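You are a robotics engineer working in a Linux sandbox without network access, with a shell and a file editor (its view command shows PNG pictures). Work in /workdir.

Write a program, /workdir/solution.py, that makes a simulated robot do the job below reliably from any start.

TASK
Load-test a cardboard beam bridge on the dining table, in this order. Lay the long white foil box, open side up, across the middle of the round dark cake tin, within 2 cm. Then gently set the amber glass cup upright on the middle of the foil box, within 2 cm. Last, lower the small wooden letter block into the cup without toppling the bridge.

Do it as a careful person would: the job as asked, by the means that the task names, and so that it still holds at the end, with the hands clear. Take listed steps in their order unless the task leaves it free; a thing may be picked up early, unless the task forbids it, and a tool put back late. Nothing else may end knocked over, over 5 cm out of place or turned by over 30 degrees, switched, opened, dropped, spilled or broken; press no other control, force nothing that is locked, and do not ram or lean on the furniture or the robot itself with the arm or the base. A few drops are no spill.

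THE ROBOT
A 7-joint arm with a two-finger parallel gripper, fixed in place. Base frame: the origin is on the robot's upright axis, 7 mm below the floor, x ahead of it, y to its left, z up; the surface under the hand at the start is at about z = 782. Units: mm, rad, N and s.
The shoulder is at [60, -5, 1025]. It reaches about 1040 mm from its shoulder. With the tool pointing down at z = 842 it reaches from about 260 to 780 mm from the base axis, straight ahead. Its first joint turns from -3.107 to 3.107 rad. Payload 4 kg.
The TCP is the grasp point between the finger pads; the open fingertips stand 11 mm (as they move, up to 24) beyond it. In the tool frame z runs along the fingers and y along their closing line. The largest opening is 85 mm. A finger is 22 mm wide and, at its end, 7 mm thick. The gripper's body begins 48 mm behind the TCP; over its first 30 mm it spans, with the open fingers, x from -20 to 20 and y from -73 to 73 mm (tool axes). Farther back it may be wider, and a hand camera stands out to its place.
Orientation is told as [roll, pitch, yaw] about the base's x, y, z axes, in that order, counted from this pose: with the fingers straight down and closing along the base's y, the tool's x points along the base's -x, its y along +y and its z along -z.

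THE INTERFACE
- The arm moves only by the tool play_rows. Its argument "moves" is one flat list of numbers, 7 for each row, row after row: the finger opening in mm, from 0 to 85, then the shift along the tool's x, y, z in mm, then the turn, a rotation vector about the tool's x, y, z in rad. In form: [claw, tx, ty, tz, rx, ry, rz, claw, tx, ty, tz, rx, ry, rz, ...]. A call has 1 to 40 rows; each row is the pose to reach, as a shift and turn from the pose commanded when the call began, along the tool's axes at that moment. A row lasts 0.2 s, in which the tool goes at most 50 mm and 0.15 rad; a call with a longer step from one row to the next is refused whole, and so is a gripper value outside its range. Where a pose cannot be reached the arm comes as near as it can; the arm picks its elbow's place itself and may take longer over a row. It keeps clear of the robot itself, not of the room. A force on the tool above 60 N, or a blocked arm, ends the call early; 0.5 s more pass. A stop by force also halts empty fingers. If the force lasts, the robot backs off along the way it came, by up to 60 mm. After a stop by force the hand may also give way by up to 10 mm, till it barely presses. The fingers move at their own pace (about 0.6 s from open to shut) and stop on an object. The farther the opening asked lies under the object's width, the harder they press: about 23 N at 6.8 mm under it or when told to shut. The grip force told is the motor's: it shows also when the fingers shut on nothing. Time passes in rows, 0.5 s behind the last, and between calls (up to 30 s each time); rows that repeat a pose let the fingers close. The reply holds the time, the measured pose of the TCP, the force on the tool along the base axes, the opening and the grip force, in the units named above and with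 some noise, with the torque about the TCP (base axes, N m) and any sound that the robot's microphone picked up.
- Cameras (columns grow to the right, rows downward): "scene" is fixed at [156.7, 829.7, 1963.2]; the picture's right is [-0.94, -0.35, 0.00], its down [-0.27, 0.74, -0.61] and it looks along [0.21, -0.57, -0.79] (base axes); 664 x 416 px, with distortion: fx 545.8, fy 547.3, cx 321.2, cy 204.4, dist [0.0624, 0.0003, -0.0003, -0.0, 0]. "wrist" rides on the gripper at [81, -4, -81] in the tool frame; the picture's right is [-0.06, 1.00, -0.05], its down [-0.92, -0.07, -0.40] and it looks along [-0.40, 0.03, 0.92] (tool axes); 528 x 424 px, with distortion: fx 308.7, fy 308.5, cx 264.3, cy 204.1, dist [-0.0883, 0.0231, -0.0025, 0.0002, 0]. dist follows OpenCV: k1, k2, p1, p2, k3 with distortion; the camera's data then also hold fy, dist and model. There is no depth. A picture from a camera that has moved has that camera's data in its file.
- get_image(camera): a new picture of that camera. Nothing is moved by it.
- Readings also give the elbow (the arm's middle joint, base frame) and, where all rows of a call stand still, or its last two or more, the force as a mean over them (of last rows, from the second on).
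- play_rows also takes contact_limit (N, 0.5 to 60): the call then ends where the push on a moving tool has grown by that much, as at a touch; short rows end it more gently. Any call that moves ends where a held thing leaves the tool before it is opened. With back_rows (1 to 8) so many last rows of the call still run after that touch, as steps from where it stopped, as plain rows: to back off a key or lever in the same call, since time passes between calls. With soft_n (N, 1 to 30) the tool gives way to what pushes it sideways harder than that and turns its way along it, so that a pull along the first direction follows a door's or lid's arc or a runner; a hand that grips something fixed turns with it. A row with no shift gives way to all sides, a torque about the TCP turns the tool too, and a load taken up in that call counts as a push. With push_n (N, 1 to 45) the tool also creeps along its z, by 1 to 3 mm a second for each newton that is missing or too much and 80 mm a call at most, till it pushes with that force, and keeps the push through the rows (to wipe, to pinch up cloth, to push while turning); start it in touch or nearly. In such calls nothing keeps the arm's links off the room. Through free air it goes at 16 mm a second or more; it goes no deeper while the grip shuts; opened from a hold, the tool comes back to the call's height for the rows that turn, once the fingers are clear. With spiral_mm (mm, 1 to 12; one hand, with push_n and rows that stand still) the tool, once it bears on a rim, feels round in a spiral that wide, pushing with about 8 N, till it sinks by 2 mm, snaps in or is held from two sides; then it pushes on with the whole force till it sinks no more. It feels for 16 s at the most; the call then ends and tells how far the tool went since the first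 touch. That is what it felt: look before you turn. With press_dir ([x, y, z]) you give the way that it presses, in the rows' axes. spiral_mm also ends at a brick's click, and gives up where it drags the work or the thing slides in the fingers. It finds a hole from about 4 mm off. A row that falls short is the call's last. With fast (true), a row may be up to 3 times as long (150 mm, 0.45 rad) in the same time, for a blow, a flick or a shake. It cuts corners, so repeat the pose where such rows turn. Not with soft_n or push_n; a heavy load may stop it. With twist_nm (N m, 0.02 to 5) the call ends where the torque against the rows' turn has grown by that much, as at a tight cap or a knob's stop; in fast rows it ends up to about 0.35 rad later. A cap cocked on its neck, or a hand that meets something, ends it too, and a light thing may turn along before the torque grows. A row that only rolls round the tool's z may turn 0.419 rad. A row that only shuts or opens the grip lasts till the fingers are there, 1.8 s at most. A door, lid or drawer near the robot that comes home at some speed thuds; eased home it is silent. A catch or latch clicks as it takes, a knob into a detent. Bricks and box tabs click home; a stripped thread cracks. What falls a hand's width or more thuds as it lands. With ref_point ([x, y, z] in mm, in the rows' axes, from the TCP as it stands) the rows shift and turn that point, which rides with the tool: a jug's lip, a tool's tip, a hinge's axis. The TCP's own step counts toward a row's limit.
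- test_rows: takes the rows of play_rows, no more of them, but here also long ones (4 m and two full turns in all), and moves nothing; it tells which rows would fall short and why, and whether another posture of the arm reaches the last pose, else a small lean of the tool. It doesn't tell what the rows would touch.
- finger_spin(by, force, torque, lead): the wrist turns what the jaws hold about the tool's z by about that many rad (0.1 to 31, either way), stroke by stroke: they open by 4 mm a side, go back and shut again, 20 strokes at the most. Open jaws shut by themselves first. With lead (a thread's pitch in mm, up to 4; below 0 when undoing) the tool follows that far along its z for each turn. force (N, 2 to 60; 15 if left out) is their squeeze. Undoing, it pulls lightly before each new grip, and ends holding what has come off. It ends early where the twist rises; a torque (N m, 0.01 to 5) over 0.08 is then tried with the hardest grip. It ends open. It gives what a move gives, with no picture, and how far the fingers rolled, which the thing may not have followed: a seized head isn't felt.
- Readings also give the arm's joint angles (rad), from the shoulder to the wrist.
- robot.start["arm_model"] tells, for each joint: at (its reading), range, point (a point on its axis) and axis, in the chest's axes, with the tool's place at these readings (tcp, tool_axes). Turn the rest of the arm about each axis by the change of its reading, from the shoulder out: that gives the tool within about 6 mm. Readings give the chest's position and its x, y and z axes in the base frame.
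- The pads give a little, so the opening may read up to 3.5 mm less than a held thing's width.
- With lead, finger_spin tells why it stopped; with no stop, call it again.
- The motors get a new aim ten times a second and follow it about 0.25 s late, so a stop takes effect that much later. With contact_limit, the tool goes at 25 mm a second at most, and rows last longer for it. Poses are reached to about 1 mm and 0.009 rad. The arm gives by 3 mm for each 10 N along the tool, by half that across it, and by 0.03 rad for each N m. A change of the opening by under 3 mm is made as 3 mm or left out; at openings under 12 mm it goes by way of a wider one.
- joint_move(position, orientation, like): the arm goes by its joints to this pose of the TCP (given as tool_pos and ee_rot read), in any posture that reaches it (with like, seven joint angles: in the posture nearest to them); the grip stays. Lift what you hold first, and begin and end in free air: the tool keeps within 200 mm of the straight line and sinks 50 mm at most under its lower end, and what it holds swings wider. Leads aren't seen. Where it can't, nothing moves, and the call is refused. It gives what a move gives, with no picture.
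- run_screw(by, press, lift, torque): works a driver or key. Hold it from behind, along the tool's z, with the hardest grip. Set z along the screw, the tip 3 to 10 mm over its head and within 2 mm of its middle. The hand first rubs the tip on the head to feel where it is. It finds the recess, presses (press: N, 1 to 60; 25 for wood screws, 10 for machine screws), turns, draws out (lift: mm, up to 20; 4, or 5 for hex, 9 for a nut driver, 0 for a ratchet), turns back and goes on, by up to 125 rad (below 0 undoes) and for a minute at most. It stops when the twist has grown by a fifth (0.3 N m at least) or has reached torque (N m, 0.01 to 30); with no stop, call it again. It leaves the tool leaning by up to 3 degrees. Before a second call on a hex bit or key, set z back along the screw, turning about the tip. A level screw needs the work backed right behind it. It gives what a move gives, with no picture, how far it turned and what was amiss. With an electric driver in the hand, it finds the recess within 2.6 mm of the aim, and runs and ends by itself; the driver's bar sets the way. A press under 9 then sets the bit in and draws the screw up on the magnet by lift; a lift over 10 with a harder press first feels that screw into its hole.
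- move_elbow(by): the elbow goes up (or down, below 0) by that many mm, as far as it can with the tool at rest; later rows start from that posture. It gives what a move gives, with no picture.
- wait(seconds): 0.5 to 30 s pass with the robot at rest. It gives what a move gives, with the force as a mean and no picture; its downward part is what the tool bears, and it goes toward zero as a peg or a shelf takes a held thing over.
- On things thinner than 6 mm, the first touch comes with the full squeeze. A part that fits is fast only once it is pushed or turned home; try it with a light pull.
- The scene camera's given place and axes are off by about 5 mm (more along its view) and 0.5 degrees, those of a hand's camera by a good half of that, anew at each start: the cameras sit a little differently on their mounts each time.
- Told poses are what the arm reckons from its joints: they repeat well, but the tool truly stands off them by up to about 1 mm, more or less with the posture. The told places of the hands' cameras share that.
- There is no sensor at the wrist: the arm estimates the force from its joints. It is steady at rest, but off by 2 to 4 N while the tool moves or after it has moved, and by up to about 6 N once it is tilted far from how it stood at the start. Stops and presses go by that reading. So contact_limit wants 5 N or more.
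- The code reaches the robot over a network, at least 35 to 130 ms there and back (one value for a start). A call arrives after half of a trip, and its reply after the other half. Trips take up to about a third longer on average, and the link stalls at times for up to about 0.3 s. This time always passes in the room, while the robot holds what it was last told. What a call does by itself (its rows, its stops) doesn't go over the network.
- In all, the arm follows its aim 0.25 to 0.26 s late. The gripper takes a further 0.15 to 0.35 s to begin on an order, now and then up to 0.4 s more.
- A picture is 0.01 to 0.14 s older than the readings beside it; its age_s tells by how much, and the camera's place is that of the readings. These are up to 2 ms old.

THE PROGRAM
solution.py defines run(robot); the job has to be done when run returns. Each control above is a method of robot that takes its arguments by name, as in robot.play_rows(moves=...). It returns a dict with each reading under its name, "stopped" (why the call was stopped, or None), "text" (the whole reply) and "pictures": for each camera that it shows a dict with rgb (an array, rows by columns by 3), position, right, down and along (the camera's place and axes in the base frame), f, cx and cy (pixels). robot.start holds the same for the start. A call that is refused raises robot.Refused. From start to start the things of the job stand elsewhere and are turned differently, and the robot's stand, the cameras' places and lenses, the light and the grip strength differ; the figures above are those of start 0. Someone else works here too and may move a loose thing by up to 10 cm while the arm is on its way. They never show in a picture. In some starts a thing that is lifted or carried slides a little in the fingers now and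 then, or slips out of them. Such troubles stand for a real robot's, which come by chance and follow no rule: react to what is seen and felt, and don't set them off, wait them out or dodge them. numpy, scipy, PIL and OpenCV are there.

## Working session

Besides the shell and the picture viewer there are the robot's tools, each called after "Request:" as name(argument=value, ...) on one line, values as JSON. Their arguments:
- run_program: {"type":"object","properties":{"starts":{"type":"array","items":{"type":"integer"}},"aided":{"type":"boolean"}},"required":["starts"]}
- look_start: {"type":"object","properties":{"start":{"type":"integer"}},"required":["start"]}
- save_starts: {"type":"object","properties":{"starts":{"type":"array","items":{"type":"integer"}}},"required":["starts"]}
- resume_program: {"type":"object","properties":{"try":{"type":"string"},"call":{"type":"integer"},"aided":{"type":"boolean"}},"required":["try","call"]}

Start 0 reads:
time_s: 0.0
tool_pos: [437.7, -140.3, 1124.8]
ee_rot: [0.0, 0.0, 0.002]
ft_force: [0.0, 0.0, 0.0]
moment: [0.0, 0.0, 0.0]
finger_gap: 85.2
gripper_force: 0.0
joint angles: [0.047, 0.222, 0.536, 1.377, -0.112, 1.574, -2.663]
elbow: [156.2, -2.0, 1435.0]
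chest position: [-0.1, 0.1, 1024.7]
chest axes: [[1.0, 0.0002, 0.0], [-0.0002, 1.0, 0.0], [0.0, 0.0, 1.0]]
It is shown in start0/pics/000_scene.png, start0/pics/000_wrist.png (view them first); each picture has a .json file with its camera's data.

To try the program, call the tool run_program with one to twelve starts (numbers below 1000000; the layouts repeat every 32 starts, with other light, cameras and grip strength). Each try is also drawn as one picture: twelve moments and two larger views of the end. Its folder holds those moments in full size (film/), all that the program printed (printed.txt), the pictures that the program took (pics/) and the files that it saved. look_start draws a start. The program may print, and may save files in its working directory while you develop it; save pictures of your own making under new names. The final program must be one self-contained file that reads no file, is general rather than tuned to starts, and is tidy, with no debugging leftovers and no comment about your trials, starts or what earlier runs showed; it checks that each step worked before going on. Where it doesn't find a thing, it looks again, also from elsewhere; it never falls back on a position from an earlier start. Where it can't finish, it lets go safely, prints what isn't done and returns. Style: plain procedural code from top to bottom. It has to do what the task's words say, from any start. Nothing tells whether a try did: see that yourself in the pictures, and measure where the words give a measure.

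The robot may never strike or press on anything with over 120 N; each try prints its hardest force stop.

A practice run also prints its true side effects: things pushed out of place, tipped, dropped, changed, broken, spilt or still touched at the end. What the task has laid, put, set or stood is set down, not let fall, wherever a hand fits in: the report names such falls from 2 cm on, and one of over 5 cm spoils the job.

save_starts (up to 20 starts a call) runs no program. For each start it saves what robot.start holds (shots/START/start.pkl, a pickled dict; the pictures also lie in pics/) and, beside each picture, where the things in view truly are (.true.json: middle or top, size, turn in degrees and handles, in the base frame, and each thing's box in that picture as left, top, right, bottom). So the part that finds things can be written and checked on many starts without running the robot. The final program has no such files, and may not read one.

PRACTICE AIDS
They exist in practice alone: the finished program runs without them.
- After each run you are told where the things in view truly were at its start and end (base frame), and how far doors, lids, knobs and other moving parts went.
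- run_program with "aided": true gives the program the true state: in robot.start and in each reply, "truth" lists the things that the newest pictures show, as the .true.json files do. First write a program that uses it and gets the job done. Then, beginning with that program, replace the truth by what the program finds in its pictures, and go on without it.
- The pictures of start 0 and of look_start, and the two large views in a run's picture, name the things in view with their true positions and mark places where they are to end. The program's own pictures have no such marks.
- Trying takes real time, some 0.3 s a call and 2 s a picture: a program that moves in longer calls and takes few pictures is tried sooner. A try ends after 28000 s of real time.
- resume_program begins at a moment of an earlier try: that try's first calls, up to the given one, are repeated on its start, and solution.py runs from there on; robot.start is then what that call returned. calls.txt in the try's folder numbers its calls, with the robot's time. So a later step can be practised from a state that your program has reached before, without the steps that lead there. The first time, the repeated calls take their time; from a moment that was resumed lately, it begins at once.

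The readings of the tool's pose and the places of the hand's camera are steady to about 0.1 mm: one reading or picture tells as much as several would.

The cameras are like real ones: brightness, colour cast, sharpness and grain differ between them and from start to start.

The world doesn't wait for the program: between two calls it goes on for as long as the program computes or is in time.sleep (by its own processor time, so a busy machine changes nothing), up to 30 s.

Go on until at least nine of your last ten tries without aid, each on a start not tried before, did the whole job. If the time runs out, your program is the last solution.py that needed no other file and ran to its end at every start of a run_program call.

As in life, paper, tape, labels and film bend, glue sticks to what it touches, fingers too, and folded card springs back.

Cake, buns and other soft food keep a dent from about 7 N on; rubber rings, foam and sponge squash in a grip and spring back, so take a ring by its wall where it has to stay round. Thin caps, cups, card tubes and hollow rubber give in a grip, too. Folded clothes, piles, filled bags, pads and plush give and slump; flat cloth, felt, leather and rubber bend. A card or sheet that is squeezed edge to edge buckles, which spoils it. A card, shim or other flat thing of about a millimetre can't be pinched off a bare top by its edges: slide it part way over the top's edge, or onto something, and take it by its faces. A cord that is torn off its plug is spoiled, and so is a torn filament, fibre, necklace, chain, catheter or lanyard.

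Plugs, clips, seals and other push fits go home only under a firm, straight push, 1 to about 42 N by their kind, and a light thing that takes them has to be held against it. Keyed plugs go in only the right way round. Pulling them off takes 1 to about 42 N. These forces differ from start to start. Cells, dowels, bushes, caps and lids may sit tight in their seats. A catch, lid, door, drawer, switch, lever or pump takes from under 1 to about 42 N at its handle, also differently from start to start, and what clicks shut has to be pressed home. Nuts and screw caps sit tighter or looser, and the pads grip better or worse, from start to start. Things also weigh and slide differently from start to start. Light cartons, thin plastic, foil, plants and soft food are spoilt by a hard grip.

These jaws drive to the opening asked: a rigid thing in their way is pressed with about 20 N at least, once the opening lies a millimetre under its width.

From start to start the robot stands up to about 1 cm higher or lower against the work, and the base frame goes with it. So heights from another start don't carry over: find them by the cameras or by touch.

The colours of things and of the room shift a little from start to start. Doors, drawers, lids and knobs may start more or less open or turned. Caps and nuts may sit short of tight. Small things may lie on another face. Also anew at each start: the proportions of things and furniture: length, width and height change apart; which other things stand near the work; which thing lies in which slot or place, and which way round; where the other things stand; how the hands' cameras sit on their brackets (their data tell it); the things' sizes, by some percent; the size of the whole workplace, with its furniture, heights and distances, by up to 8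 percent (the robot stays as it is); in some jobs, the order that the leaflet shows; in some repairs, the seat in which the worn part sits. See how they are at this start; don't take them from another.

```bash
cd /workdir; ls -laR . | head -50; cat start0/pics/*.json
```

```text
.:
total 16
drwxr-xr-x  4 agent agent 4096 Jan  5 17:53 .
drwxr-xr-x 22 root  root  4096 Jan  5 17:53 ..
drwxr-xr-x  2 agent agent 4096 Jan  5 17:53 pics
drwxr-xr-x  3 agent agent 4096 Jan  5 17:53 start0

./pics:
total 8
drwxr-xr-x 2 agent agent 4096 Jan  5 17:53 .
drwxr-xr-x 4 agent agent 4096 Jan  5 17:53 ..

./start0:
total 12
drwxr-xr-x 3 agent agent 4096 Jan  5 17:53 .
drwxr-xr-x 4 agent agent 4096 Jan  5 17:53 ..
drwxr-xr-x 2 agent agent 4096 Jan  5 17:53 pics

./start0/pics:
total 872
drwxr-xr-x 2 agent agent   4096 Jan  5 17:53 .
drwxr-xr-x 3 agent agent   4096 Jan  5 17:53 ..
-rw-r--r-- 1 agent agent    272 Jan  1  1970 000_scene.json
-rw-r--r-- 1 agent agent 488226 Jan  1  1970 000_scene.png
-rw-r--r-- 1 agent agent    275 Jan  1  1970 000_wrist.json
-rw-r--r-- 1 agent agent 384900 Jan  1  1970 000_wrist.png
{"position": [156.7, 829.7, 1963.2], "right": [-0.9385, -0.3453, 0.0], "down": [-0.273, 0.7422, -0.6121], "along": [0.2113, -0.5745, -0.7908], "f": 545.8, "cx": 321.2, "cy": 204.4, "fy": 547.3, "dist": [0.0624, 0.0003, -0.0003, -0.0, 0], "model": "radial", "age_s": 0.109}{"position": [356.1, -142.5, 1205.9], "right": [0.0537, 0.9971, 0.0537], "down": [0.9164, -0.0705, 0.394], "along": [0.3966, 0.0281, -0.9176], "f": 308.7, "cx": 264.3, "cy": 204.1, "fy": 308.5, "dist": [-0.0883, 0.0231, -0.0025, 0.0002, 0], "model": "radial", "age_s": 0.034}
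```

View /workdir/start0/pics/000_scene.png

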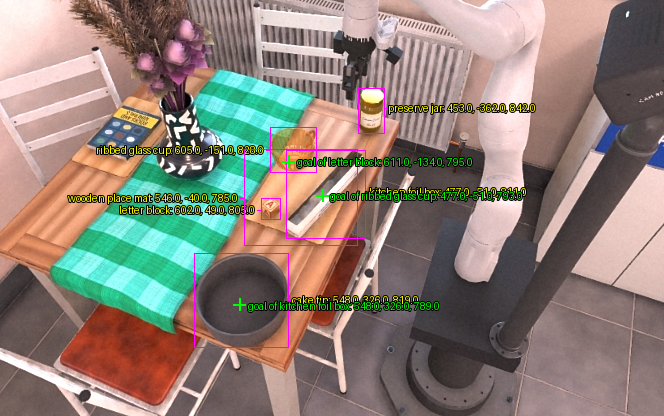

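View /workdir/start0/pics/000_wrist.png

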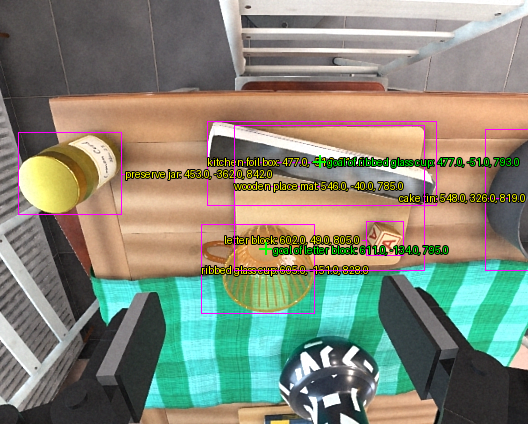

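Request:
save_starts(starts=[0,1,2,3,4,5,6,7,8,9,10,11,12,13,14,15,16,17,18,19])

```text
shots/0: start.pkl, pics/000_scene.true.json, pics/000_wrist.true.json
shots/1: start.pkl, pics/000_scene.true.json, pics/000_wrist.true.json
shots/2: start.pkl, pics/000_scene.true.json, pics/000_wrist.true.json
shots/3: start.pkl, pics/000_scene.true.json, pics/000_wrist.true.json
shots/4: start.pkl, pics/000_scene.true.json, pics/000_wrist.true.json
shots/5: start.pkl, pics/000_scene.true.json, pics/000_wrist.true.json
shots/6: start.pkl, pics/000_scene.true.json, pics/000_wrist.true.json
shots/7: start.pkl, pics/000_scene.true.json, pics/000_wrist.true.json
shots/8: start.pkl, pics/000_scene.true.json, pics/000_wrist.true.json
shots/9: start.pkl, pics/000_scene.true.json, pics/000_wrist.true.json
shots/10: start.pkl, pics/000_scene.true.json, pics/000_wrist.true.json
shots/11: start.pkl, pics/000_scene.true.json, pics/000_wrist.true.json
shots/12: start.pkl, pics/000_scene.true.json, pics/000_wrist.true.json
shots/13: start.pkl, pics/000_scene.true.json, pics/000_wrist.true.json
shots/14: start.pkl, pics/000_scene.true.json, pics/000_wrist.true.json
shots/15: start.pkl, pics/000_scene.true.json, pics/000_wrist.true.json
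shots/16: start.pkl, pics/000_scene.true.json, pics/000_wrist.true.json
shots/17: start.pkl, pics/000_scene.true.json, pics/000_wrist.true.json
shots/18: start.pkl, pics/000_scene.true.json, pics/000_wrist.true.json
shots/19: start.pkl, pics/000_scene.true.json, pics/000_wrist.true.json
```

```bash
cd /workdir; ls shots/0 shots/0/pics; cat shots/0/pics/*.true.json; nproc; free -g; python3 -c "import cv2, scipy, numpy; print(cv2.__version__, scipy.__version__, numpy.__version__)"; pip list 2>/dev/null
```

```text
shots/0:
pics
start.pkl

shots/0/pics:
000_scene.json
000_scene.png
000_scene.true.json
000_wrist.json
000_wrist.png
000_wrist.true.json
{"time_s": 0.0, "things": [{"name": "kitchen foil box", "centre": [477.0, -51.0, 811.0], "size": [312.0, 48.0, 48.0], "yaw": -106.0, "tilt": 0, "foot_top_z": [787.0, 835.0], "box": [286, 150, 365, 238]}, {"name": "cake tin", "centre": [548.0, 326.0, 819.0], "size": [210.0, 207.0, 75.0], "yaw": 20.0, "tilt": 0, "foot_top_z": [782.0, 857.0], "box": [194, 253, 288, 347]}, {"name": "ribbed glass cup", "centre": [605.0, -151.0, 828.0], "size": [159.0, 119.0, 82.0], "yaw": -110.0, "tilt": 0, "foot_top_z": [787.0, 869.0], "box": [270, 127, 316, 172]}, {"name": "letter block", "centre": [602.0, 49.0, 805.0], "size": [35.0, 35.0, 35.0], "yaw": 159.0, "tilt": 0, "foot_top_z": [787.0, 822.0], "box": [261, 198, 280, 219]}, {"name": "preserve jar", "centre": [453.0, -362.0, 842.0], "size": [70.0, 70.0, 120.0], "yaw": -161.0, "tilt": 0, "foot_top_z": [782.0, 902.0], "box": [358, 88, 384, 133]}, {"name": "wooden place mat", "centre": [546.0, -40.0, 785.0], "size": [272.0, 230.0, 5.0], "yaw": -92.0, "tilt": 0, "foot_top_z": [782.0, 787.0], "box": [244, 149, 357, 245]}]}{"time_s": 0.0, "things": [{"name": "kitchen foil box", "centre": [477.0,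 -51.0, 811.0], "size": [312.0, 48.0, 48.0], "yaw": -106.0, "tilt": 0, "foot_top_z": [787.0, 835.0], "box": [207, 121, 436, 205]}, {"name": "cake tin", "centre": [548.0, 326.0, 819.0], "size": [210.0, 207.0, 75.0], "yaw": 20.0, "tilt": 0, "foot_top_z": [782.0, 857.0], "box": [485, 129, 549, 270]}, {"name": "ribbed glass cup", "centre": [605.0, -151.0, 828.0], "size": [159.0, 119.0, 82.0], "yaw": -110.0, "tilt": 0, "foot_top_z": [787.0, 869.0], "box": [201, 224, 314, 313]}, {"name": "letter block", "centre": [602.0, 49.0, 805.0], "size": [35.0, 35.0, 35.0], "yaw": 159.0, "tilt": 0, "foot_top_z": [787.0, 822.0], "box": [366, 221, 403, 255]}, {"name": "preserve jar", "centre": [453.0, -362.0, 842.0], "size": [70.0, 70.0, 120.0], "yaw": -161.0, "tilt": 0, "foot_top_z": [782.0, 902.0], "box": [18, 132, 121, 214]}, {"name": "wooden place mat", "centre": [546.0, -40.0, 785.0], "size": [272.0, 230.0, 5.0], "yaw": -92.0, "tilt": 0, "foot_top_z": [782.0, 787.0], "box": [234, 125, 424, 270]}]}2
               total        used        free      shared  buff/cache   available
Mem:               3           0           3           0           0           3
Swap:              0           0           0
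4.12.0 1.16.1 2.3.5
```

Request:
save_starts(starts=[20,21,22,23,24,25,26,27,28,29,30,31])

```text
shots/20: start.pkl, pics/000_scene.true.json, pics/000_wrist.true.json
shots/21: start.pkl, pics/000_scene.true.json, pics/000_wrist.true.json
shots/22: start.pkl, pics/000_scene.true.json, pics/000_wrist.true.json
shots/23: start.pkl, pics/000_scene.true.json, pics/000_wrist.true.json
shots/24: start.pkl, pics/000_scene.true.json, pics/000_wrist.true.json
shots/25: start.pkl, pics/000_scene.true.json, pics/000_wrist.true.json
shots/26: start.pkl, pics/000_scene.true.json, pics/000_wrist.true.json
shots/27: start.pkl, pics/000_scene.true.json, pics/000_wrist.true.json
shots/28: start.pkl, pics/000_scene.true.json, pics/000_wrist.true.json
shots/29: start.pkl, pics/000_scene.true.json, pics/000_wrist.true.json
shots/30: start.pkl, pics/000_scene.true.json, pics/000_wrist.true.json
shots/31: start.pkl, pics/000_scene.true.json, pics/000_wrist.true.json
```

```bash
cd /workdir; mkdir -p dev; cat > dev/list.py <<'E'
import json,pickle,glob,os
for s in sorted(int(x) for x in os.listdir('shots')):
    d=pickle.load(open(f'shots/{s}/start.pkl','rb'))
    T={}
    for c in ('scene','wrist'):
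        for t in json.load(open(f'shots/{s}/pics/000_{c}.true.json'))['things']: T[t['name']]=t
    print(s,d['tool_pos'],d['ee_rot'],d['pictures']['scene']['position'],d['pictures']['scene']['rgb'].shape,d['pictures']['wrist']['rgb'].shape,d['pictures']['wrist']['f'])
    for n,t in T.items(): print('   ',n,t['centre'],t['size'],t['yaw'],t['tilt'],t['foot_top_z'])
E
python3 dev/list.py; python3 -c "
import pickle
d=pickle.load(open('shots/0/start.pkl','rb'))
for k,v in d.items():
    if k!='pictures': print(k,':',v)
for c,p in d['pictures'].items(): print(c,{k:v for k,v in p.items() if k!='rgb'})
"
```

```text
0 [437.7, -140.3, 1124.8] [0.0, 0.0, 0.002] [ 156.7  829.7 1963.2] (416, 664, 3) (424, 528, 3) 308.7
    kitchen foil box [477.0, -51.0, 811.0] [312.0, 48.0, 48.0] -106.0 0 [787.0, 835.0]
    cake tin [548.0, 326.0, 819.0] [210.0, 207.0, 75.0] 20.0 0 [782.0, 857.0]
    ribbed glass cup [605.0, -151.0, 828.0] [159.0, 119.0, 82.0] -110.0 0 [787.0, 869.0]
    letter block [602.0, 49.0, 805.0] [35.0, 35.0, 35.0] 159.0 0 [787.0, 822.0]
    preserve jar [453.0, -362.0, 842.0] [70.0, 70.0, 120.0] -161.0 0 [782.0, 902.0]
    wooden place mat [546.0, -40.0, 785.0] [272.0, 230.0, 5.0] -92.0 0 [782.0, 787.0]
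1 [430.3, -162.1, 1086.0] [0.0, 0.0, 0.0] [ 806.1  830.1 1456. ] (416, 664, 3) (424, 528, 3) 312.1
    kitchen foil box [525.0, -13.0, 807.0] [312.0, 48.0, 48.0] -97.0 0 [783.0, 831.0]
    cake tin [607.0, 377.0, 816.0] [210.0, 207.0, 75.0] -179.0 0 [779.0, 854.0]
    ribbed glass cup [664.0, -105.0, 824.0] [159.0, 119.0, 82.0] -107.0 0 [783.0, 866.0]
    letter block [636.0, 101.0, 801.0] [35.0, 35.0, 35.0] 38.0 0 [783.0, 818.0]
    preserve jar [577.0, -308.0, 844.0] [70.0, 70.0, 130.0] -116.0 0 [779.0, 909.0]
    wooden place mat [603.0, 15.0, 781.0] [301.0, 220.0, 5.0] -89.0 0 [779.0, 783.0]
2 [363.0, 100.1, 1160.6] [0.0, 0.0, 0.0] [ 852.  -164.7 1685.2] (416, 664, 3) (424, 528, 3) 300.9
    kitchen foil box [492.0, 62.0, 797.0] [312.0, 48.0, 48.0] -93.0 0 [773.0, 821.0]
    cake tin [535.0, 429.0, 806.0] [210.0, 207.0, 75.0] 19.0 0 [768.0, 843.0]
    ribbed glass cup [637.0, -23.0, 814.0] [159.0, 119.0, 82.0] -105.0 0 [773.0, 855.0]
    letter block [615.0, 164.0, 791.0] [35.0, 35.0, 35.0] 161.0 0 [773.0, 808.0]
    gas cylinder [499.0, -239.0, 936.0] [60.0, 60.0, 335.0] -86.0 0 [768.0, 1103.0]
    wooden place mat [578.0, 86.0, 771.0] [280.0, 198.0, 5.0] -87.0 0 [768.0, 773.0]
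3 [453.8, 72.2, 1079.1] [0.002, 0.0, -0.002] [ 853.5  723.4 1619.8] (416, 664, 3) (424, 528, 3) 275.9
    kitchen foil box [532.0, 22.0, 802.0] [312.0, 48.0, 48.0] -86.0 0 [778.0, 826.0]
    cake tin [576.0, 398.0, 810.0] [210.0, 207.0, 75.0] 62.0 0 [773.0, 848.0]
    ribbed glass cup [677.0, -84.0, 819.0] [159.0, 119.0, 82.0] -107.0 0 [778.0, 860.0]
    letter block [644.0, 125.0, 796.0] [35.0, 35.0, 35.0] 37.0 0 [778.0, 813.0]
    wooden place mat [611.0, 34.0, 776.0] [300.0, 231.0, 5.0] -89.0 0 [773.0, 778.0]
    tumbler [523.0, -281.0, 823.0] [72.0, 68.0, 100.0] 20.0 0 [773.0, 873.0]
4 [409.5, -208.6, 1158.3] [0.0, 0.0, 0.002] [ 600.6 -464.5 1637.5] (416, 664, 3) (424, 528, 3) 315.7
    kitchen foil box [523.0, -18.0, 802.0] [312.0, 48.0, 48.0] -113.0 0 [778.0, 826.0]
    cake tin [596.0, 377.0, 810.0] [210.0, 207.0, 75.0] -2.0 0 [773.0, 848.0]
    ribbed glass cup [669.0, -114.0, 819.0] [159.0, 119.0, 82.0] -108.0 0 [778.0, 860.0]
    letter block [636.0, 99.0, 796.0] [35.0, 35.0, 35.0] -29.0 0 [778.0, 813.0]
    preserve jar [529.0, -298.0, 820.0] [70.0, 70.0, 95.0] 93.0 0 [773.0, 868.0]
5 [395.9, -234.4, 1120.7] [0.0, 0.0, 0.002] [ 546.8  864.7 1469.7] (416, 664, 3) (424, 528, 3) 283.9
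    kitchen foil box [489.0, -31.0, 799.0] [312.0, 48.0, 48.0] -81.0 0 [775.0, 823.0]
    cake tin [541.0, 331.0, 807.0] [210.0, 207.0, 75.0] -61.0 0 [770.0, 845.0]
    ribbed glass cup [616.0, -146.0, 816.0] [159.0, 119.0, 82.0] -111.0 0 [775.0, 857.0]
    letter block [612.0, 72.0, 793.0] [35.0, 35.0, 35.0] 122.0 0 [775.0, 810.0]
    ginger wine bottle [464.0, -340.0, 890.0] [65.0, 65.0, 240.0] 84.0 0 [770.0, 1010.0]
    wooden place mat [562.0, -20.0, 772.0] [309.0, 223.0, 5.0] -93.0 0 [770.0, 775.0]
6 [274.8, -256.8, 1130.4] [0.0, 0.0, 0.0] [ 511.4  623.3 1663.5] (416, 664, 3) (424, 528, 3) 290.3
    kitchen foil box [469.0, -69.0, 804.0] [312.0, 48.0, 48.0] -96.0 0 [780.0, 828.0]
    cake tin [569.0, 296.0, 813.0] [210.0, 207.0, 75.0] 169.0 0 [775.0, 850.0]
    ribbed glass cup [595.0, -176.0, 821.0] [159.0, 119.0, 82.0] -114.0 0 [780.0, 862.0]
    letter block [590.0, 9.0, 798.0] [35.0, 35.0, 35.0] -62.0 0 [780.0, 815.0]
7 [438.2, -138.5, 1132.1] [0.0, 0.0, 0.001] [ 896.3  903.2 1415.4] (416, 664, 3) (424, 528, 3) 322.9
    kitchen foil box [541.0, 89.0, 799.0] [312.0, 48.0, 48.0] -102.0 0 [775.0, 823.0]
    cake tin [528.0, 458.0, 808.0] [210.0, 207.0, 75.0] 118.0 0 [770.0, 845.0]
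    ribbed glass cup [704.0, 10.0, 816.0] [159.0, 119.0, 82.0] -101.0 0 [775.0, 857.0]
    letter block [651.0, 204.0, 793.0] [35.0, 35.0, 35.0] 71.0 0 [775.0, 810.0]
    malt vinegar bottle [572.0, -213.0, 874.0] [62.0, 62.0, 208.0] -75.0 0 [770.0, 978.0]
8 [455.6, -61.5, 1131.0] [0.0, 0.0, 0.0] [ 258.9  659.1 1577.9] (416, 664, 3) (424, 528, 3) 284.3
    kitchen foil box [534.0, -88.0, 803.0] [312.0, 48.0, 48.0] -110.0 0 [779.0, 827.0]
    cake tin [651.0, 283.0, 812.0] [210.0, 207.0, 75.0] -94.0 0 [774.0, 849.0]
    ribbed glass cup [660.0, -187.0, 820.0] [159.0, 119.0, 82.0] -114.0 0 [779.0, 861.0]
    letter block [668.0, 12.0, 796.0] [35.0, 35.0, 35.0] 7.0 0 [779.0, 814.0]
    wooden place mat [611.0, -74.0, 776.0] [268.0, 224.0, 5.0] -96.0 0 [774.0, 779.0]
    preserve jar [542.0, -393.0, 839.0] [70.0, 70.0, 130.0] 87.0 0 [774.0, 904.0]
9 [447.8, 105.0, 1114.1] [0.0, -0.002, 0.001] [ 905.  -173.5 1676.2] (416, 664, 3) (424, 528, 3) 317.3
    kitchen foil box [525.0, 55.0, 796.0] [312.0, 48.0, 48.0] -98.0 0 [772.0, 820.0]
    cake tin [573.0, 426.0, 804.0] [210.0, 207.0, 75.0] -82.0 0 [767.0, 842.0]
    ribbed glass cup [662.0, -45.0, 813.0] [159.0, 119.0, 82.0] -107.0 0 [771.0, 854.0]
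    letter block [635.0, 166.0, 789.0] [35.0, 35.0, 35.0] 38.0 0 [772.0, 807.0]
    wooden place mat [600.0, 68.0, 769.0] [284.0, 220.0, 5.0] -89.0 0 [767.0, 772.0]
10 [495.1, 73.5, 1070.7] [0.0, 0.0, 0.0] [ 514.8 -532.1 1627.5] (416, 664, 3) (424, 528, 3) 309.2
    kitchen foil box [512.0, -85.0, 797.0] [312.0, 48.0, 48.0] -99.0 0 [773.0, 821.0]
    cake tin [539.0, 317.0, 805.0] [210.0, 207.0, 75.0] 174.0 0 [768.0, 843.0]
    ribbed glass cup [635.0, -185.0, 814.0] [159.0, 119.0, 82.0] -113.0 0 [773.0, 855.0]
    letter block [633.0, 6.0, 791.0] [35.0, 35.0, 35.0] 117.0 0 [773.0, 808.0]
    wooden place mat [582.0, -67.0, 771.0] [281.0, 229.0, 5.0] -95.0 0 [768.0, 773.0]
11 [341.0, 159.5, 1137.2] [0.0, 0.0, 0.0] [ 922.1 -392.6 1497.2] (416, 664, 3) (424, 528, 3) 298.6
    kitchen foil box [487.0, 14.0, 812.0] [312.0, 48.0, 48.0] -84.0 0 [788.0, 836.0]
    cake tin [475.0, 395.0, 820.0] [210.0, 207.0, 75.0] -25.0 0 [782.0, 857.0]
    ribbed glass cup [617.0, -73.0, 829.0] [159.0, 119.0, 82.0] -105.0 0 [788.0, 870.0]
    letter block [601.0, 126.0, 805.0] [35.0, 35.0, 35.0] 50.0 0 [788.0, 823.0]
    wooden place mat [557.0, 36.0, 785.0] [278.0, 202.0, 5.0] -87.0 0 [782.0, 788.0]
12 [373.3, 51.0, 1166.9] [0.0, -0.002, -0.002] [1015.   712.4 1454.5] (416, 664, 3) (424, 528, 3) 280.9
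    kitchen foil box [554.0, -26.0, 803.0] [312.0, 48.0, 48.0] -100.0 0 [779.0, 827.0]
    cake tin [571.0, 352.0, 811.0] [210.0, 207.0, 75.0] -17.0 0 [773.0, 848.0]
    ribbed glass cup [677.0, -122.0, 820.0] [159.0, 119.0, 82.0] -108.0 0 [779.0, 861.0]
    letter block [673.0, 83.0, 796.0] [35.0, 35.0, 35.0] 52.0 0 [779.0, 814.0]
13 [434.9, -104.4, 1140.2] [0.0, -0.003, -0.001] [ 916.9  835.8 1468.7] (416, 664, 3) (424, 528, 3) 288.9
    kitchen foil box [552.0, 20.0, 798.0] [312.0, 48.0, 48.0] -101.0 0 [774.0, 822.0]
    cake tin [589.0, 414.0, 806.0] [210.0, 207.0, 75.0] 162.0 0 [769.0, 844.0]
    ribbed glass cup [686.0, -70.0, 815.0] [159.0, 119.0, 82.0] -108.0 0 [774.0, 856.0]
    letter block [678.0, 132.0, 791.0] [35.0, 35.0, 35.0] 47.0 0 [774.0, 809.0]
    wooden place mat [631.0, 43.0, 771.0] [283.0, 202.0, 5.0] -90.0 0 [769.0, 774.0]
14 [414.7, 198.7, 1100.5] [0.0, 0.0, 0.0] [ 927.9 -107.  1696.3] (416, 664, 3) (424, 528, 3) 333.2
    kitchen foil box [544.0, 74.0, 801.0] [312.0, 48.0, 48.0] -101.0 0 [777.0, 825.0]
    cake tin [527.0, 439.0, 809.0] [210.0, 207.0, 75.0] 180.0 0 [772.0, 847.0]
    ribbed glass cup [687.0, -17.0, 818.0] [159.0, 119.0, 82.0] -102.0 0 [777.0, 859.0]
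    letter block [660.0, 184.0, 795.0] [35.0, 35.0, 35.0] 120.0 0 [777.0, 812.0]
    wooden place mat [620.0, 90.0, 775.0] [282.0, 206.0, 5.0] -84.0 0 [772.0, 777.0]
15 [374.6, -39.8, 1176.2] [0.0, -0.002, -0.001] [ 640.  -516.4 1504.5] (416, 664, 3) (424, 528, 3) 273.7
    kitchen foil box [483.0, 20.0, 801.0] [312.0, 48.0, 48.0] -114.0 0 [777.0, 825.0]
    cake tin [524.0, 418.0, 809.0] [210.0, 207.0, 75.0] -96.0 0 [772.0, 847.0]
    ribbed glass cup [630.0, -57.0, 818.0] [159.0, 119.0, 82.0] -103.0 0 [777.0, 859.0]
    letter block [604.0, 133.0, 794.0] [35.0, 35.0, 35.0] -44.0 0 [777.0, 812.0]
16 [332.9, 175.3, 1167.9] [0.0, 0.0, -0.002] [ 804.  -325.7 1689.3] (416, 664, 3) (424, 528, 3) 272.2
    kitchen foil box [503.0, -24.0, 810.0] [312.0, 48.0, 48.0] -84.0 0 [786.0, 834.0]
    cake tin [550.0, 351.0, 819.0] [210.0, 207.0, 75.0] -112.0 0 [781.0, 856.0]
    ribbed glass cup [637.0, -121.0, 827.0] [159.0, 119.0, 82.0] -109.0 0 [786.0, 868.0]
    letter block [611.0, 83.0, 804.0] [35.0, 35.0, 35.0] 71.0 0 [786.0, 821.0]
17 [375.9, -16.6, 1140.5] [0.002, 0.0, 0.0] [1.4000e+00 5.4280e+02 1.6297e+03] (416, 664, 3) (424, 528, 3) 305.9
    kitchen foil box [546.0, 95.0, 809.0] [312.0, 48.0, 48.0] -86.0 0 [785.0, 833.0]
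    cake tin [535.0, 460.0, 817.0] [210.0, 207.0, 75.0] 4.0 0 [780.0, 855.0]
    ribbed glass cup [693.0, 17.0, 826.0] [159.0, 119.0, 82.0] -102.0 0 [785.0, 867.0]
    letter block [662.0, 204.0, 803.0] [35.0, 35.0, 35.0] -179.0 0 [785.0, 820.0]
    preserve jar [566.0, -189.0, 827.0] [70.0, 70.0, 95.0] -166.0 0 [780.0, 875.0]
18 [415.8, 195.9, 1114.9] [0.002, -0.002, 0.0] [ 964.7 -301.8 1486.1] (416, 664, 3) (424, 528, 3) 315.0
    kitchen foil box [479.0, 61.0, 805.0] [312.0, 48.0, 48.0] 94.0 0 [781.0, 829.0]
    cake tin [466.0, 419.0, 813.0] [210.0, 207.0, 75.0] -169.0 0 [776.0, 851.0]
    ribbed glass cup [628.0, -15.0, 822.0] [159.0, 119.0, 82.0] -102.0 0 [780.0, 863.0]
    letter block [596.0, 183.0, 798.0] [35.0, 35.0, 35.0] 47.0 0 [781.0, 816.0]
    wooden place mat [558.0, 85.0, 778.0] [266.0, 217.0, 5.0] -84.0 0 [776.0, 781.0]
19 [442.5, -123.4, 1115.8] [0.0, -0.002, -0.002] [ 122.1  888.5 1425.1] (416, 664, 3) (424, 528, 3) 270.3
    kitchen foil box [502.0, 65.0, 796.0] [312.0, 48.0, 48.0] -102.0 0 [772.0, 820.0]
    cake tin [568.0, 427.0, 804.0] [210.0, 207.0, 75.0] 75.0 0 [766.0, 841.0]
    ribbed glass cup [656.0, -40.0, 813.0] [159.0, 119.0, 82.0] -104.0 0 [771.0, 854.0]
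    letter block [624.0, 176.0, 789.0] [35.0, 35.0, 35.0] -48.0 0 [772.0, 807.0]
    juice bottle [510.0, -238.0, 877.0] [66.0, 66.0, 222.0] 68.0 0 [766.0, 988.0]
    wooden place mat [591.0, 77.0, 769.0] [302.0, 211.0, 5.0] -86.0 0 [766.0, 772.0]
20 [370.2, 68.5, 1180.1] [0.0, -0.001, -0.002] [ 617.8  802.5 1572.9] (416, 664, 3) (424, 528, 3) 317.2
    kitchen foil box [469.0, 9.0, 802.0] [312.0, 48.0, 48.0] -105.0 0 [778.0, 826.0]
    cake tin [535.0, 372.0, 811.0] [210.0, 207.0, 75.0] -13.0 0 [773.0, 848.0]
    ribbed glass cup [608.0, -111.0, 819.0] [159.0, 119.0, 82.0] -111.0 0 [778.0, 860.0]
    letter block [611.0, 87.0, 796.0] [35.0, 35.0, 35.0] -151.0 0 [778.0, 813.0]
21 [234.5, 294.3, 1137.3] [0.0, 0.0, -0.002] [ 353.7 -477.6 1522.9] (416, 664, 3) (424, 528, 3) 335.8
    kitchen foil box [471.0, 69.0, 795.0] [312.0, 48.0, 48.0] -97.0 0 [771.0, 819.0]
    cake tin [511.0, 423.0, 803.0] [210.0, 207.0, 75.0] -175.0 0 [765.0, 840.0]
    ribbed glass cup [622.0, -18.0, 812.0] [159.0, 119.0, 82.0] -103.0 0 [771.0, 853.0]
    letter block [598.0, 180.0, 788.0] [35.0, 35.0, 35.0] -52.0 0 [771.0, 806.0]
22 [372.4, 268.9, 1114.8] [0.0, 0.0, 0.0] [ 997.   505.1 1664.7] (416, 664, 3) (424, 528, 3) 305.6
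    kitchen foil box [553.0, -47.0, 805.0] [312.0, 48.0, 48.0] 73.0 0 [781.0, 829.0]
    cake tin [602.0, 345.0, 814.0] [210.0, 207.0, 75.0] 17.0 0 [777.0, 852.0]
    ribbed glass cup [676.0, -149.0, 823.0] [159.0, 119.0, 82.0] -112.0 0 [781.0, 864.0]
    letter block [668.0, 50.0, 799.0] [35.0, 35.0, 35.0] 16.0 0 [781.0, 816.0]
23 [424.3, -177.6, 1122.4] [0.0, 0.0, 0.0] [  93.2  819.6 1469.2] (416, 664, 3) (424, 528, 3) 345.6
    kitchen foil box [476.0, 28.0, 812.0] [312.0, 48.0, 48.0] -105.0 0 [788.0, 836.0]
    cake tin [511.0, 401.0, 821.0] [210.0, 207.0, 75.0] -118.0 0 [783.0, 858.0]
    ribbed glass cup [612.0, -61.0, 829.0] [159.0, 119.0, 82.0] -110.0 0 [788.0, 870.0]
    letter block [591.0, 134.0, 806.0] [35.0, 35.0, 35.0] 73.0 0 [788.0, 823.0]
    preserve jar [458.0, -266.0, 848.0] [70.0, 70.0, 130.0] -152.0 0 [783.0, 913.0]
    wooden place mat [556.0, 47.0, 786.0] [265.0, 215.0, 5.0] -92.0 0 [783.0, 788.0]
24 [376.5, 7.4, 1142.5] [0.0, 0.0, 0.0] [ 722.  -434.6 1690.6] (416, 664, 3) (424, 528, 3) 302.6
    kitchen foil box [550.0, -65.0, 812.0] [312.0, 48.0, 48.0] 63.0 0 [788.0, 836.0]
    cake tin [610.0, 284.0, 821.0] [210.0, 207.0, 75.0] 157.0 0 [784.0, 859.0]
    ribbed glass cup [666.0, -180.0, 829.0] [159.0, 119.0, 82.0] -114.0 0 [788.0, 870.0]
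    letter block [688.0, 16.0, 806.0] [35.0, 35.0, 35.0] -153.0 0 [788.0, 823.0]
    wooden place mat [625.0, -61.0, 786.0] [283.0, 202.0, 5.0] -96.0 0 [784.0, 788.0]
25 [368.0, 80.5, 1142.9] [-0.002, -0.003, 0.0] [ 532.4 -554.8 1622.2] (416, 664, 3) (424, 528, 3) 274.0
    kitchen foil box [481.0, -86.0, 804.0] [312.0, 48.0, 48.0] 76.0 0 [780.0, 828.0]
    cake tin [568.0, 282.0, 813.0] [210.0, 207.0, 75.0] -20.0 0 [775.0, 850.0]
    ribbed glass cup [611.0, -198.0, 821.0] [159.0, 119.0, 82.0] -114.0 0 [780.0, 862.0]
    letter block [621.0, 14.0, 798.0] [35.0, 35.0, 35.0] 67.0 0 [780.0, 815.0]
    wooden place mat [563.0, -77.0, 778.0] [287.0, 220.0, 5.0] -96.0 0 [775.0, 780.0]
26 [374.9, -33.4, 1167.0] [0.0, -0.001, 0.002] [ 894.4 -375.4 1618.6] (416, 664, 3) (424, 528, 3) 272.2
    kitchen foil box [485.0, -66.0, 802.0] [312.0, 48.0, 48.0] 80.0 0 [778.0, 826.0]
    cake tin [558.0, 309.0, 810.0] [210.0, 207.0, 75.0] -93.0 0 [772.0, 847.0]
    ribbed glass cup [604.0, -179.0, 819.0] [159.0, 119.0, 82.0] -113.0 0 [778.0, 860.0]
    letter block [612.0, 17.0, 795.0] [35.0, 35.0, 35.0] 177.0 0 [778.0, 813.0]
stopped : None
text : time_s: 0.0
tool_pos: [437.7, -140.3, 1124.8]
ee_rot: [0.0, 0.0, 0.002]
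ft_force: [0.0, 0.0, 0.0]
moment: [0.0, 0.0, 0.0]
finger_gap: 85.2
gripper_force: 0.0
joint angles: [0.047, 0.222, 0.536, 1.377, -0.112, 1.574, -2.663]
elbow: [156.2, -2.0, 1435.0]
chest position: [-0.1, 0.1, 1024.7]
chest axes: [[1.0, 0.0002, 0.0], [-0.0002, 1.0, 0.0], [0.0, 0.0, 1.0]]
time_s : 0.0
tool_pos : [437.7, -140.3, 1124.8]
ee_rot : [0.0, 0.0, 0.002]
ft_force : [0.0, 0.0, 0.0]
moment : [0.0, 0.0, 0.0]
finger_gap : 85.2
gripper_force : 0.0
joint angles : [0.047, 0.222, 0.536, 1.377, -0.112, 1.574, -2.663]
elbow : [156.2, -2.0, 1435.0]
chest position : [-0.1, 0.1, 1024.7]
chest axes : [[1.0, 0.0002, 0.0], [-0.0002, 1.0, 0.0], [0.0, 0.0, 1.0]]
arm_model : {'at': [0.04782, 0.22148, 0.53651, 1.37776, -0.11222, 1.57341, -2.66285], 'range': [[-3.05433, 3.05433], [-2.19911, 2.19911], [-3.05433, 3.05433], [0.03491, 2.53073], [-3.05433, 3.05433], [-2.04204, 2.04204], [-3.05433, 3.05433]], 'point': [[60.0, 0.0, -128.4], [60.3, -5.4, 0.0], [106.7, -9.5, 205.2], [155.8, -1.7, 409.8], [343.8, -91.9, 409.5], [438.0, -140.4, 409.7], [437.9, -140.3, 242.2]], 'axis': [[0.0, 0.0, 1.0], [-0.0478, 0.9989, 0.0], [-0.2194, -0.0105, -0.9756], [0.457, 0.8823, -0.1123], [-0.888, 0.4598, -0.0019], [0.4598, 0.888, -0.0003], [0.0008, -0.0001, 1.0]], 'slides': [False, False, False, False, False, False, False], 'tcp': [437.8, -140.3, 100.2], 'tool_axes': [[-1.0, -0.001, 0.0008], [-0.001, 1.0, 0.0001], [-0.0008, 0.0001, -1.0]]}
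scene {'position': array([ 156.7,  829.7, 1963.2]), 'right': array([-0.9385, -0.3453,  0.    ]), 'down': array([-0.273 ,  0.7422, -0.6121]), 'along': array([ 0.2113, -0.5745, -0.7908]), 'f': 545.8, 'cx': 321.2, 'cy': 204.4, 'fy': 547.3, 'dist': array([ 0.0624,  0.0003, -0.0003, -0.    ,  0.    ]), 'model': 'radial', 'age_s': 0.109}
wrist {'position': array([ 356.1, -142.5, 1205.9]), 'right': array([0.0537, 0.9971, 0.0537]), 'down': array([ 0.9164, -0.0705,  0.394 ]), 'along': array([ 0.3966,  0.0281, -0.9176]), 'f': 308.7, 'cx': 264.3, 'cy': 204.1, 'fy': 308.5, 'dist': array([-0.0883,  0.0231, -0.0025,  0.0002,  0.    ]), 'model': 'radial', 'age_s': 0.034}Traceback (most recent call last):
  File "/workdir/dev/list.py", line 8, in <module>
    for n,t in T.items(): print('   ',n,t['centre'],t['size'],t['yaw'],t['tilt'],t['foot_top_z'])
                                                    ~^^^^^^^^
KeyError: 'size'
```

```bash
cd /workdir; sed -i "s/print('   ',n.*/print('   ',n,t.get('centre'),t.get('size'),t.get('yaw'),t.get('tilt'),t.get('foot_top_z'), '' if 'size' in t else t)/" dev/list.py; python3 dev/list.py | sed -n '/^27 /,$p'
cat > dev/mont.py <<'E'
import cv2,sys,numpy as np
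def mont(files,out,cols,scale=1):
    ims=[cv2.imread(f) if isinstance(f,str) else f for f in files]
    ims=[cv2.resize(i,None,fx=scale,fy=scale,interpolation=cv2.INTER_AREA if scale<1 else cv2.INTER_CUBIC) for i in ims]
    h=max(i.shape[0] for i in ims);w=max(i.shape[1] for i in ims)
    rows=(len(ims)+cols-1)//cols
    M=np.zeros((rows*h,cols*w,3),np.uint8)
    for k,i in enumerate(ims): M[k//cols*h:k//cols*h+i.shape[0],k%cols*w:k%cols*w+i.shape[1]]=i
    cv2.imwrite(out,M)
if __name__=='__main__':
    mont(sys.argv[4:],sys.argv[1],int(sys.argv[2]),float(sys.argv[3]))
E
python3 dev/mont.py /tmp/w1.png 3 1 $(for i in 0 1 2 3 4 5 6 7 8; do echo shots/$i/pics/000_wrist.png; done)
python3 dev/mont.py /tmp/s1.png 3 0.85 $(for i in 0 1 2 3 4 5 6 7 8; do echo shots/$i/pics/000_scene.png; done)
```

```text
27 [420.5, -185.9, 1123.1] [0.0, 0.0, 0.0] [ 820.8 -321.6 1698.4] (416, 664, 3) (424, 528, 3) 322.7
    kitchen foil box [538.0, -31.0, 795.0] [312.0, 48.0, 48.0] 5.0 0 [771.0, 819.0] 
    cake tin [630.0, 328.0, 804.0] [210.0, 207.0, 75.0] 94.0 0 [766.0, 841.0] 
    ribbed glass cup [669.0, -146.0, 812.0] [159.0, 119.0, 82.0] -113.0 0 [771.0, 853.0] 
    letter block [677.0, 49.0, 789.0] [35.0, 35.0, 35.0] -171.0 0 [771.0, 806.0] 
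    gas cylinder [546.0, -362.0, 934.0] [60.0, 60.0, 335.0] -48.0 0 [766.0, 1101.0] 
    wooden place mat [619.0, -35.0, 769.0] [264.0, 222.0, 5.0] -95.0 0 [766.0, 771.0] 
28 [435.0, -137.1, 1137.1] [0.0, 0.003, 0.002] [1013.7 -147.3 1697.8] (416, 664, 3) (424, 528, 3) 296.6
    kitchen foil box [544.0, -49.0, 809.0] [312.0, 48.0, 48.0] -113.0 0 [785.0, 833.0] 
    cake tin [559.0, 309.0, 817.0] [210.0, 207.0, 75.0] 107.0 0 [779.0, 854.0] 
    ribbed glass cup [679.0, -152.0, 826.0] [159.0, 119.0, 82.0] -111.0 0 [785.0, 867.0] 
    letter block [671.0, 27.0, 802.0] [35.0, 35.0, 35.0] -65.0 0 [785.0, 820.0] 
    tinted tumbler [509.0, -352.0, 830.0] [72.0, 68.0, 100.0] 45.0 0 [779.0, 880.0] 
    wooden place mat [628.0, -42.0, 782.0] [269.0, 206.0, 5.0] -93.0 0 [779.0, 785.0] 
29 [363.4, -225.4, 1146.4] [0.0, 0.0, 0.0] [ 839.6  534.8 1608.1] (416, 664, 3) (424, 528, 3) 262.3
    kitchen foil box [505.0, -100.0, 805.0] [312.0, 48.0, 48.0] -107.0 0 [781.0, 829.0] 
    cake tin [622.0, 202.0, 813.0] [210.0, 207.0, 75.0] -113.0 0 [776.0, 851.0] 
    ribbed glass cup [631.0, -219.0, 822.0] [159.0, 119.0, 82.0] -114.0 0 [781.0, 863.0] 
    letter block [625.0, -22.0, 798.0] [35.0, 35.0, 35.0] -55.0 0 [781.0, 816.0] 
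    soy sauce bottle [456.0, -405.0, 870.0] [55.0, 55.0, 188.0] -73.0 0 [776.0, 964.0] 
    wooden place mat [586.0, -99.0, 778.0] [285.0, 216.0, 5.0] -96.0 0 [776.0, 781.0] 
30 [459.6, 13.3, 1100.1] [0.0, 0.0, 0.0] [1015.1  560.8 1472.5] (416, 664, 3) (424, 528, 3) 279.2
    kitchen foil box [460.0, -3.0, 799.0] [312.0, 48.0, 48.0] -180.0 0 [775.0, 823.0] 
    cake tin [541.0, 300.0, 807.0] [210.0, 207.0, 75.0] -76.0 0 [769.0, 844.0] 
    ribbed glass cup [596.0, -120.0, 816.0] [159.0, 119.0, 82.0] -111.0 0 [775.0, 857.0] 
    letter block [598.0, 76.0, 792.0] [35.0, 35.0, 35.0] 158.0 0 [775.0, 810.0] 
    wooden place mat [547.0, 3.0, 772.0] [300.0, 200.0, 5.0] -93.0 0 [769.0, 775.0] 
    dried grass bouquet [865.0, 9.0, 1121.0] [461.0, 205.0, 687.0] -93.0 0 [778.0, 1465.0] 
31 [459.3, -22.2, 1083.5] [0.0, 0.0, 0.0] [ 175.3  749.1 1644.8] (416, 664, 3) (424, 528, 3) 341.4
    kitchen foil box [489.0, 69.0, 802.0] [312.0, 48.0, 48.0] -93.0 0 [778.0, 826.0] 
    cake tin [500.0, 446.0, 810.0] [210.0, 207.0, 75.0] -105.0 0 [773.0, 848.0] 
    ribbed glass cup [629.0, -8.0, 819.0] [159.0, 119.0, 82.0] -105.0 0 [778.0, 860.0] 
    letter block [591.0, 189.0, 795.0] [35.0, 35.0, 35.0] 123.0 0 [778.0, 813.0] 
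    preserve jar [527.0, -233.0, 838.0] [70.0, 70.0, 130.0] 120.0 0 [773.0, 903.0] 
    wooden place mat [562.0, 96.0, 775.0] [268.0, 226.0, 5.0] -87.0 0 [773.0, 778.0] 
```

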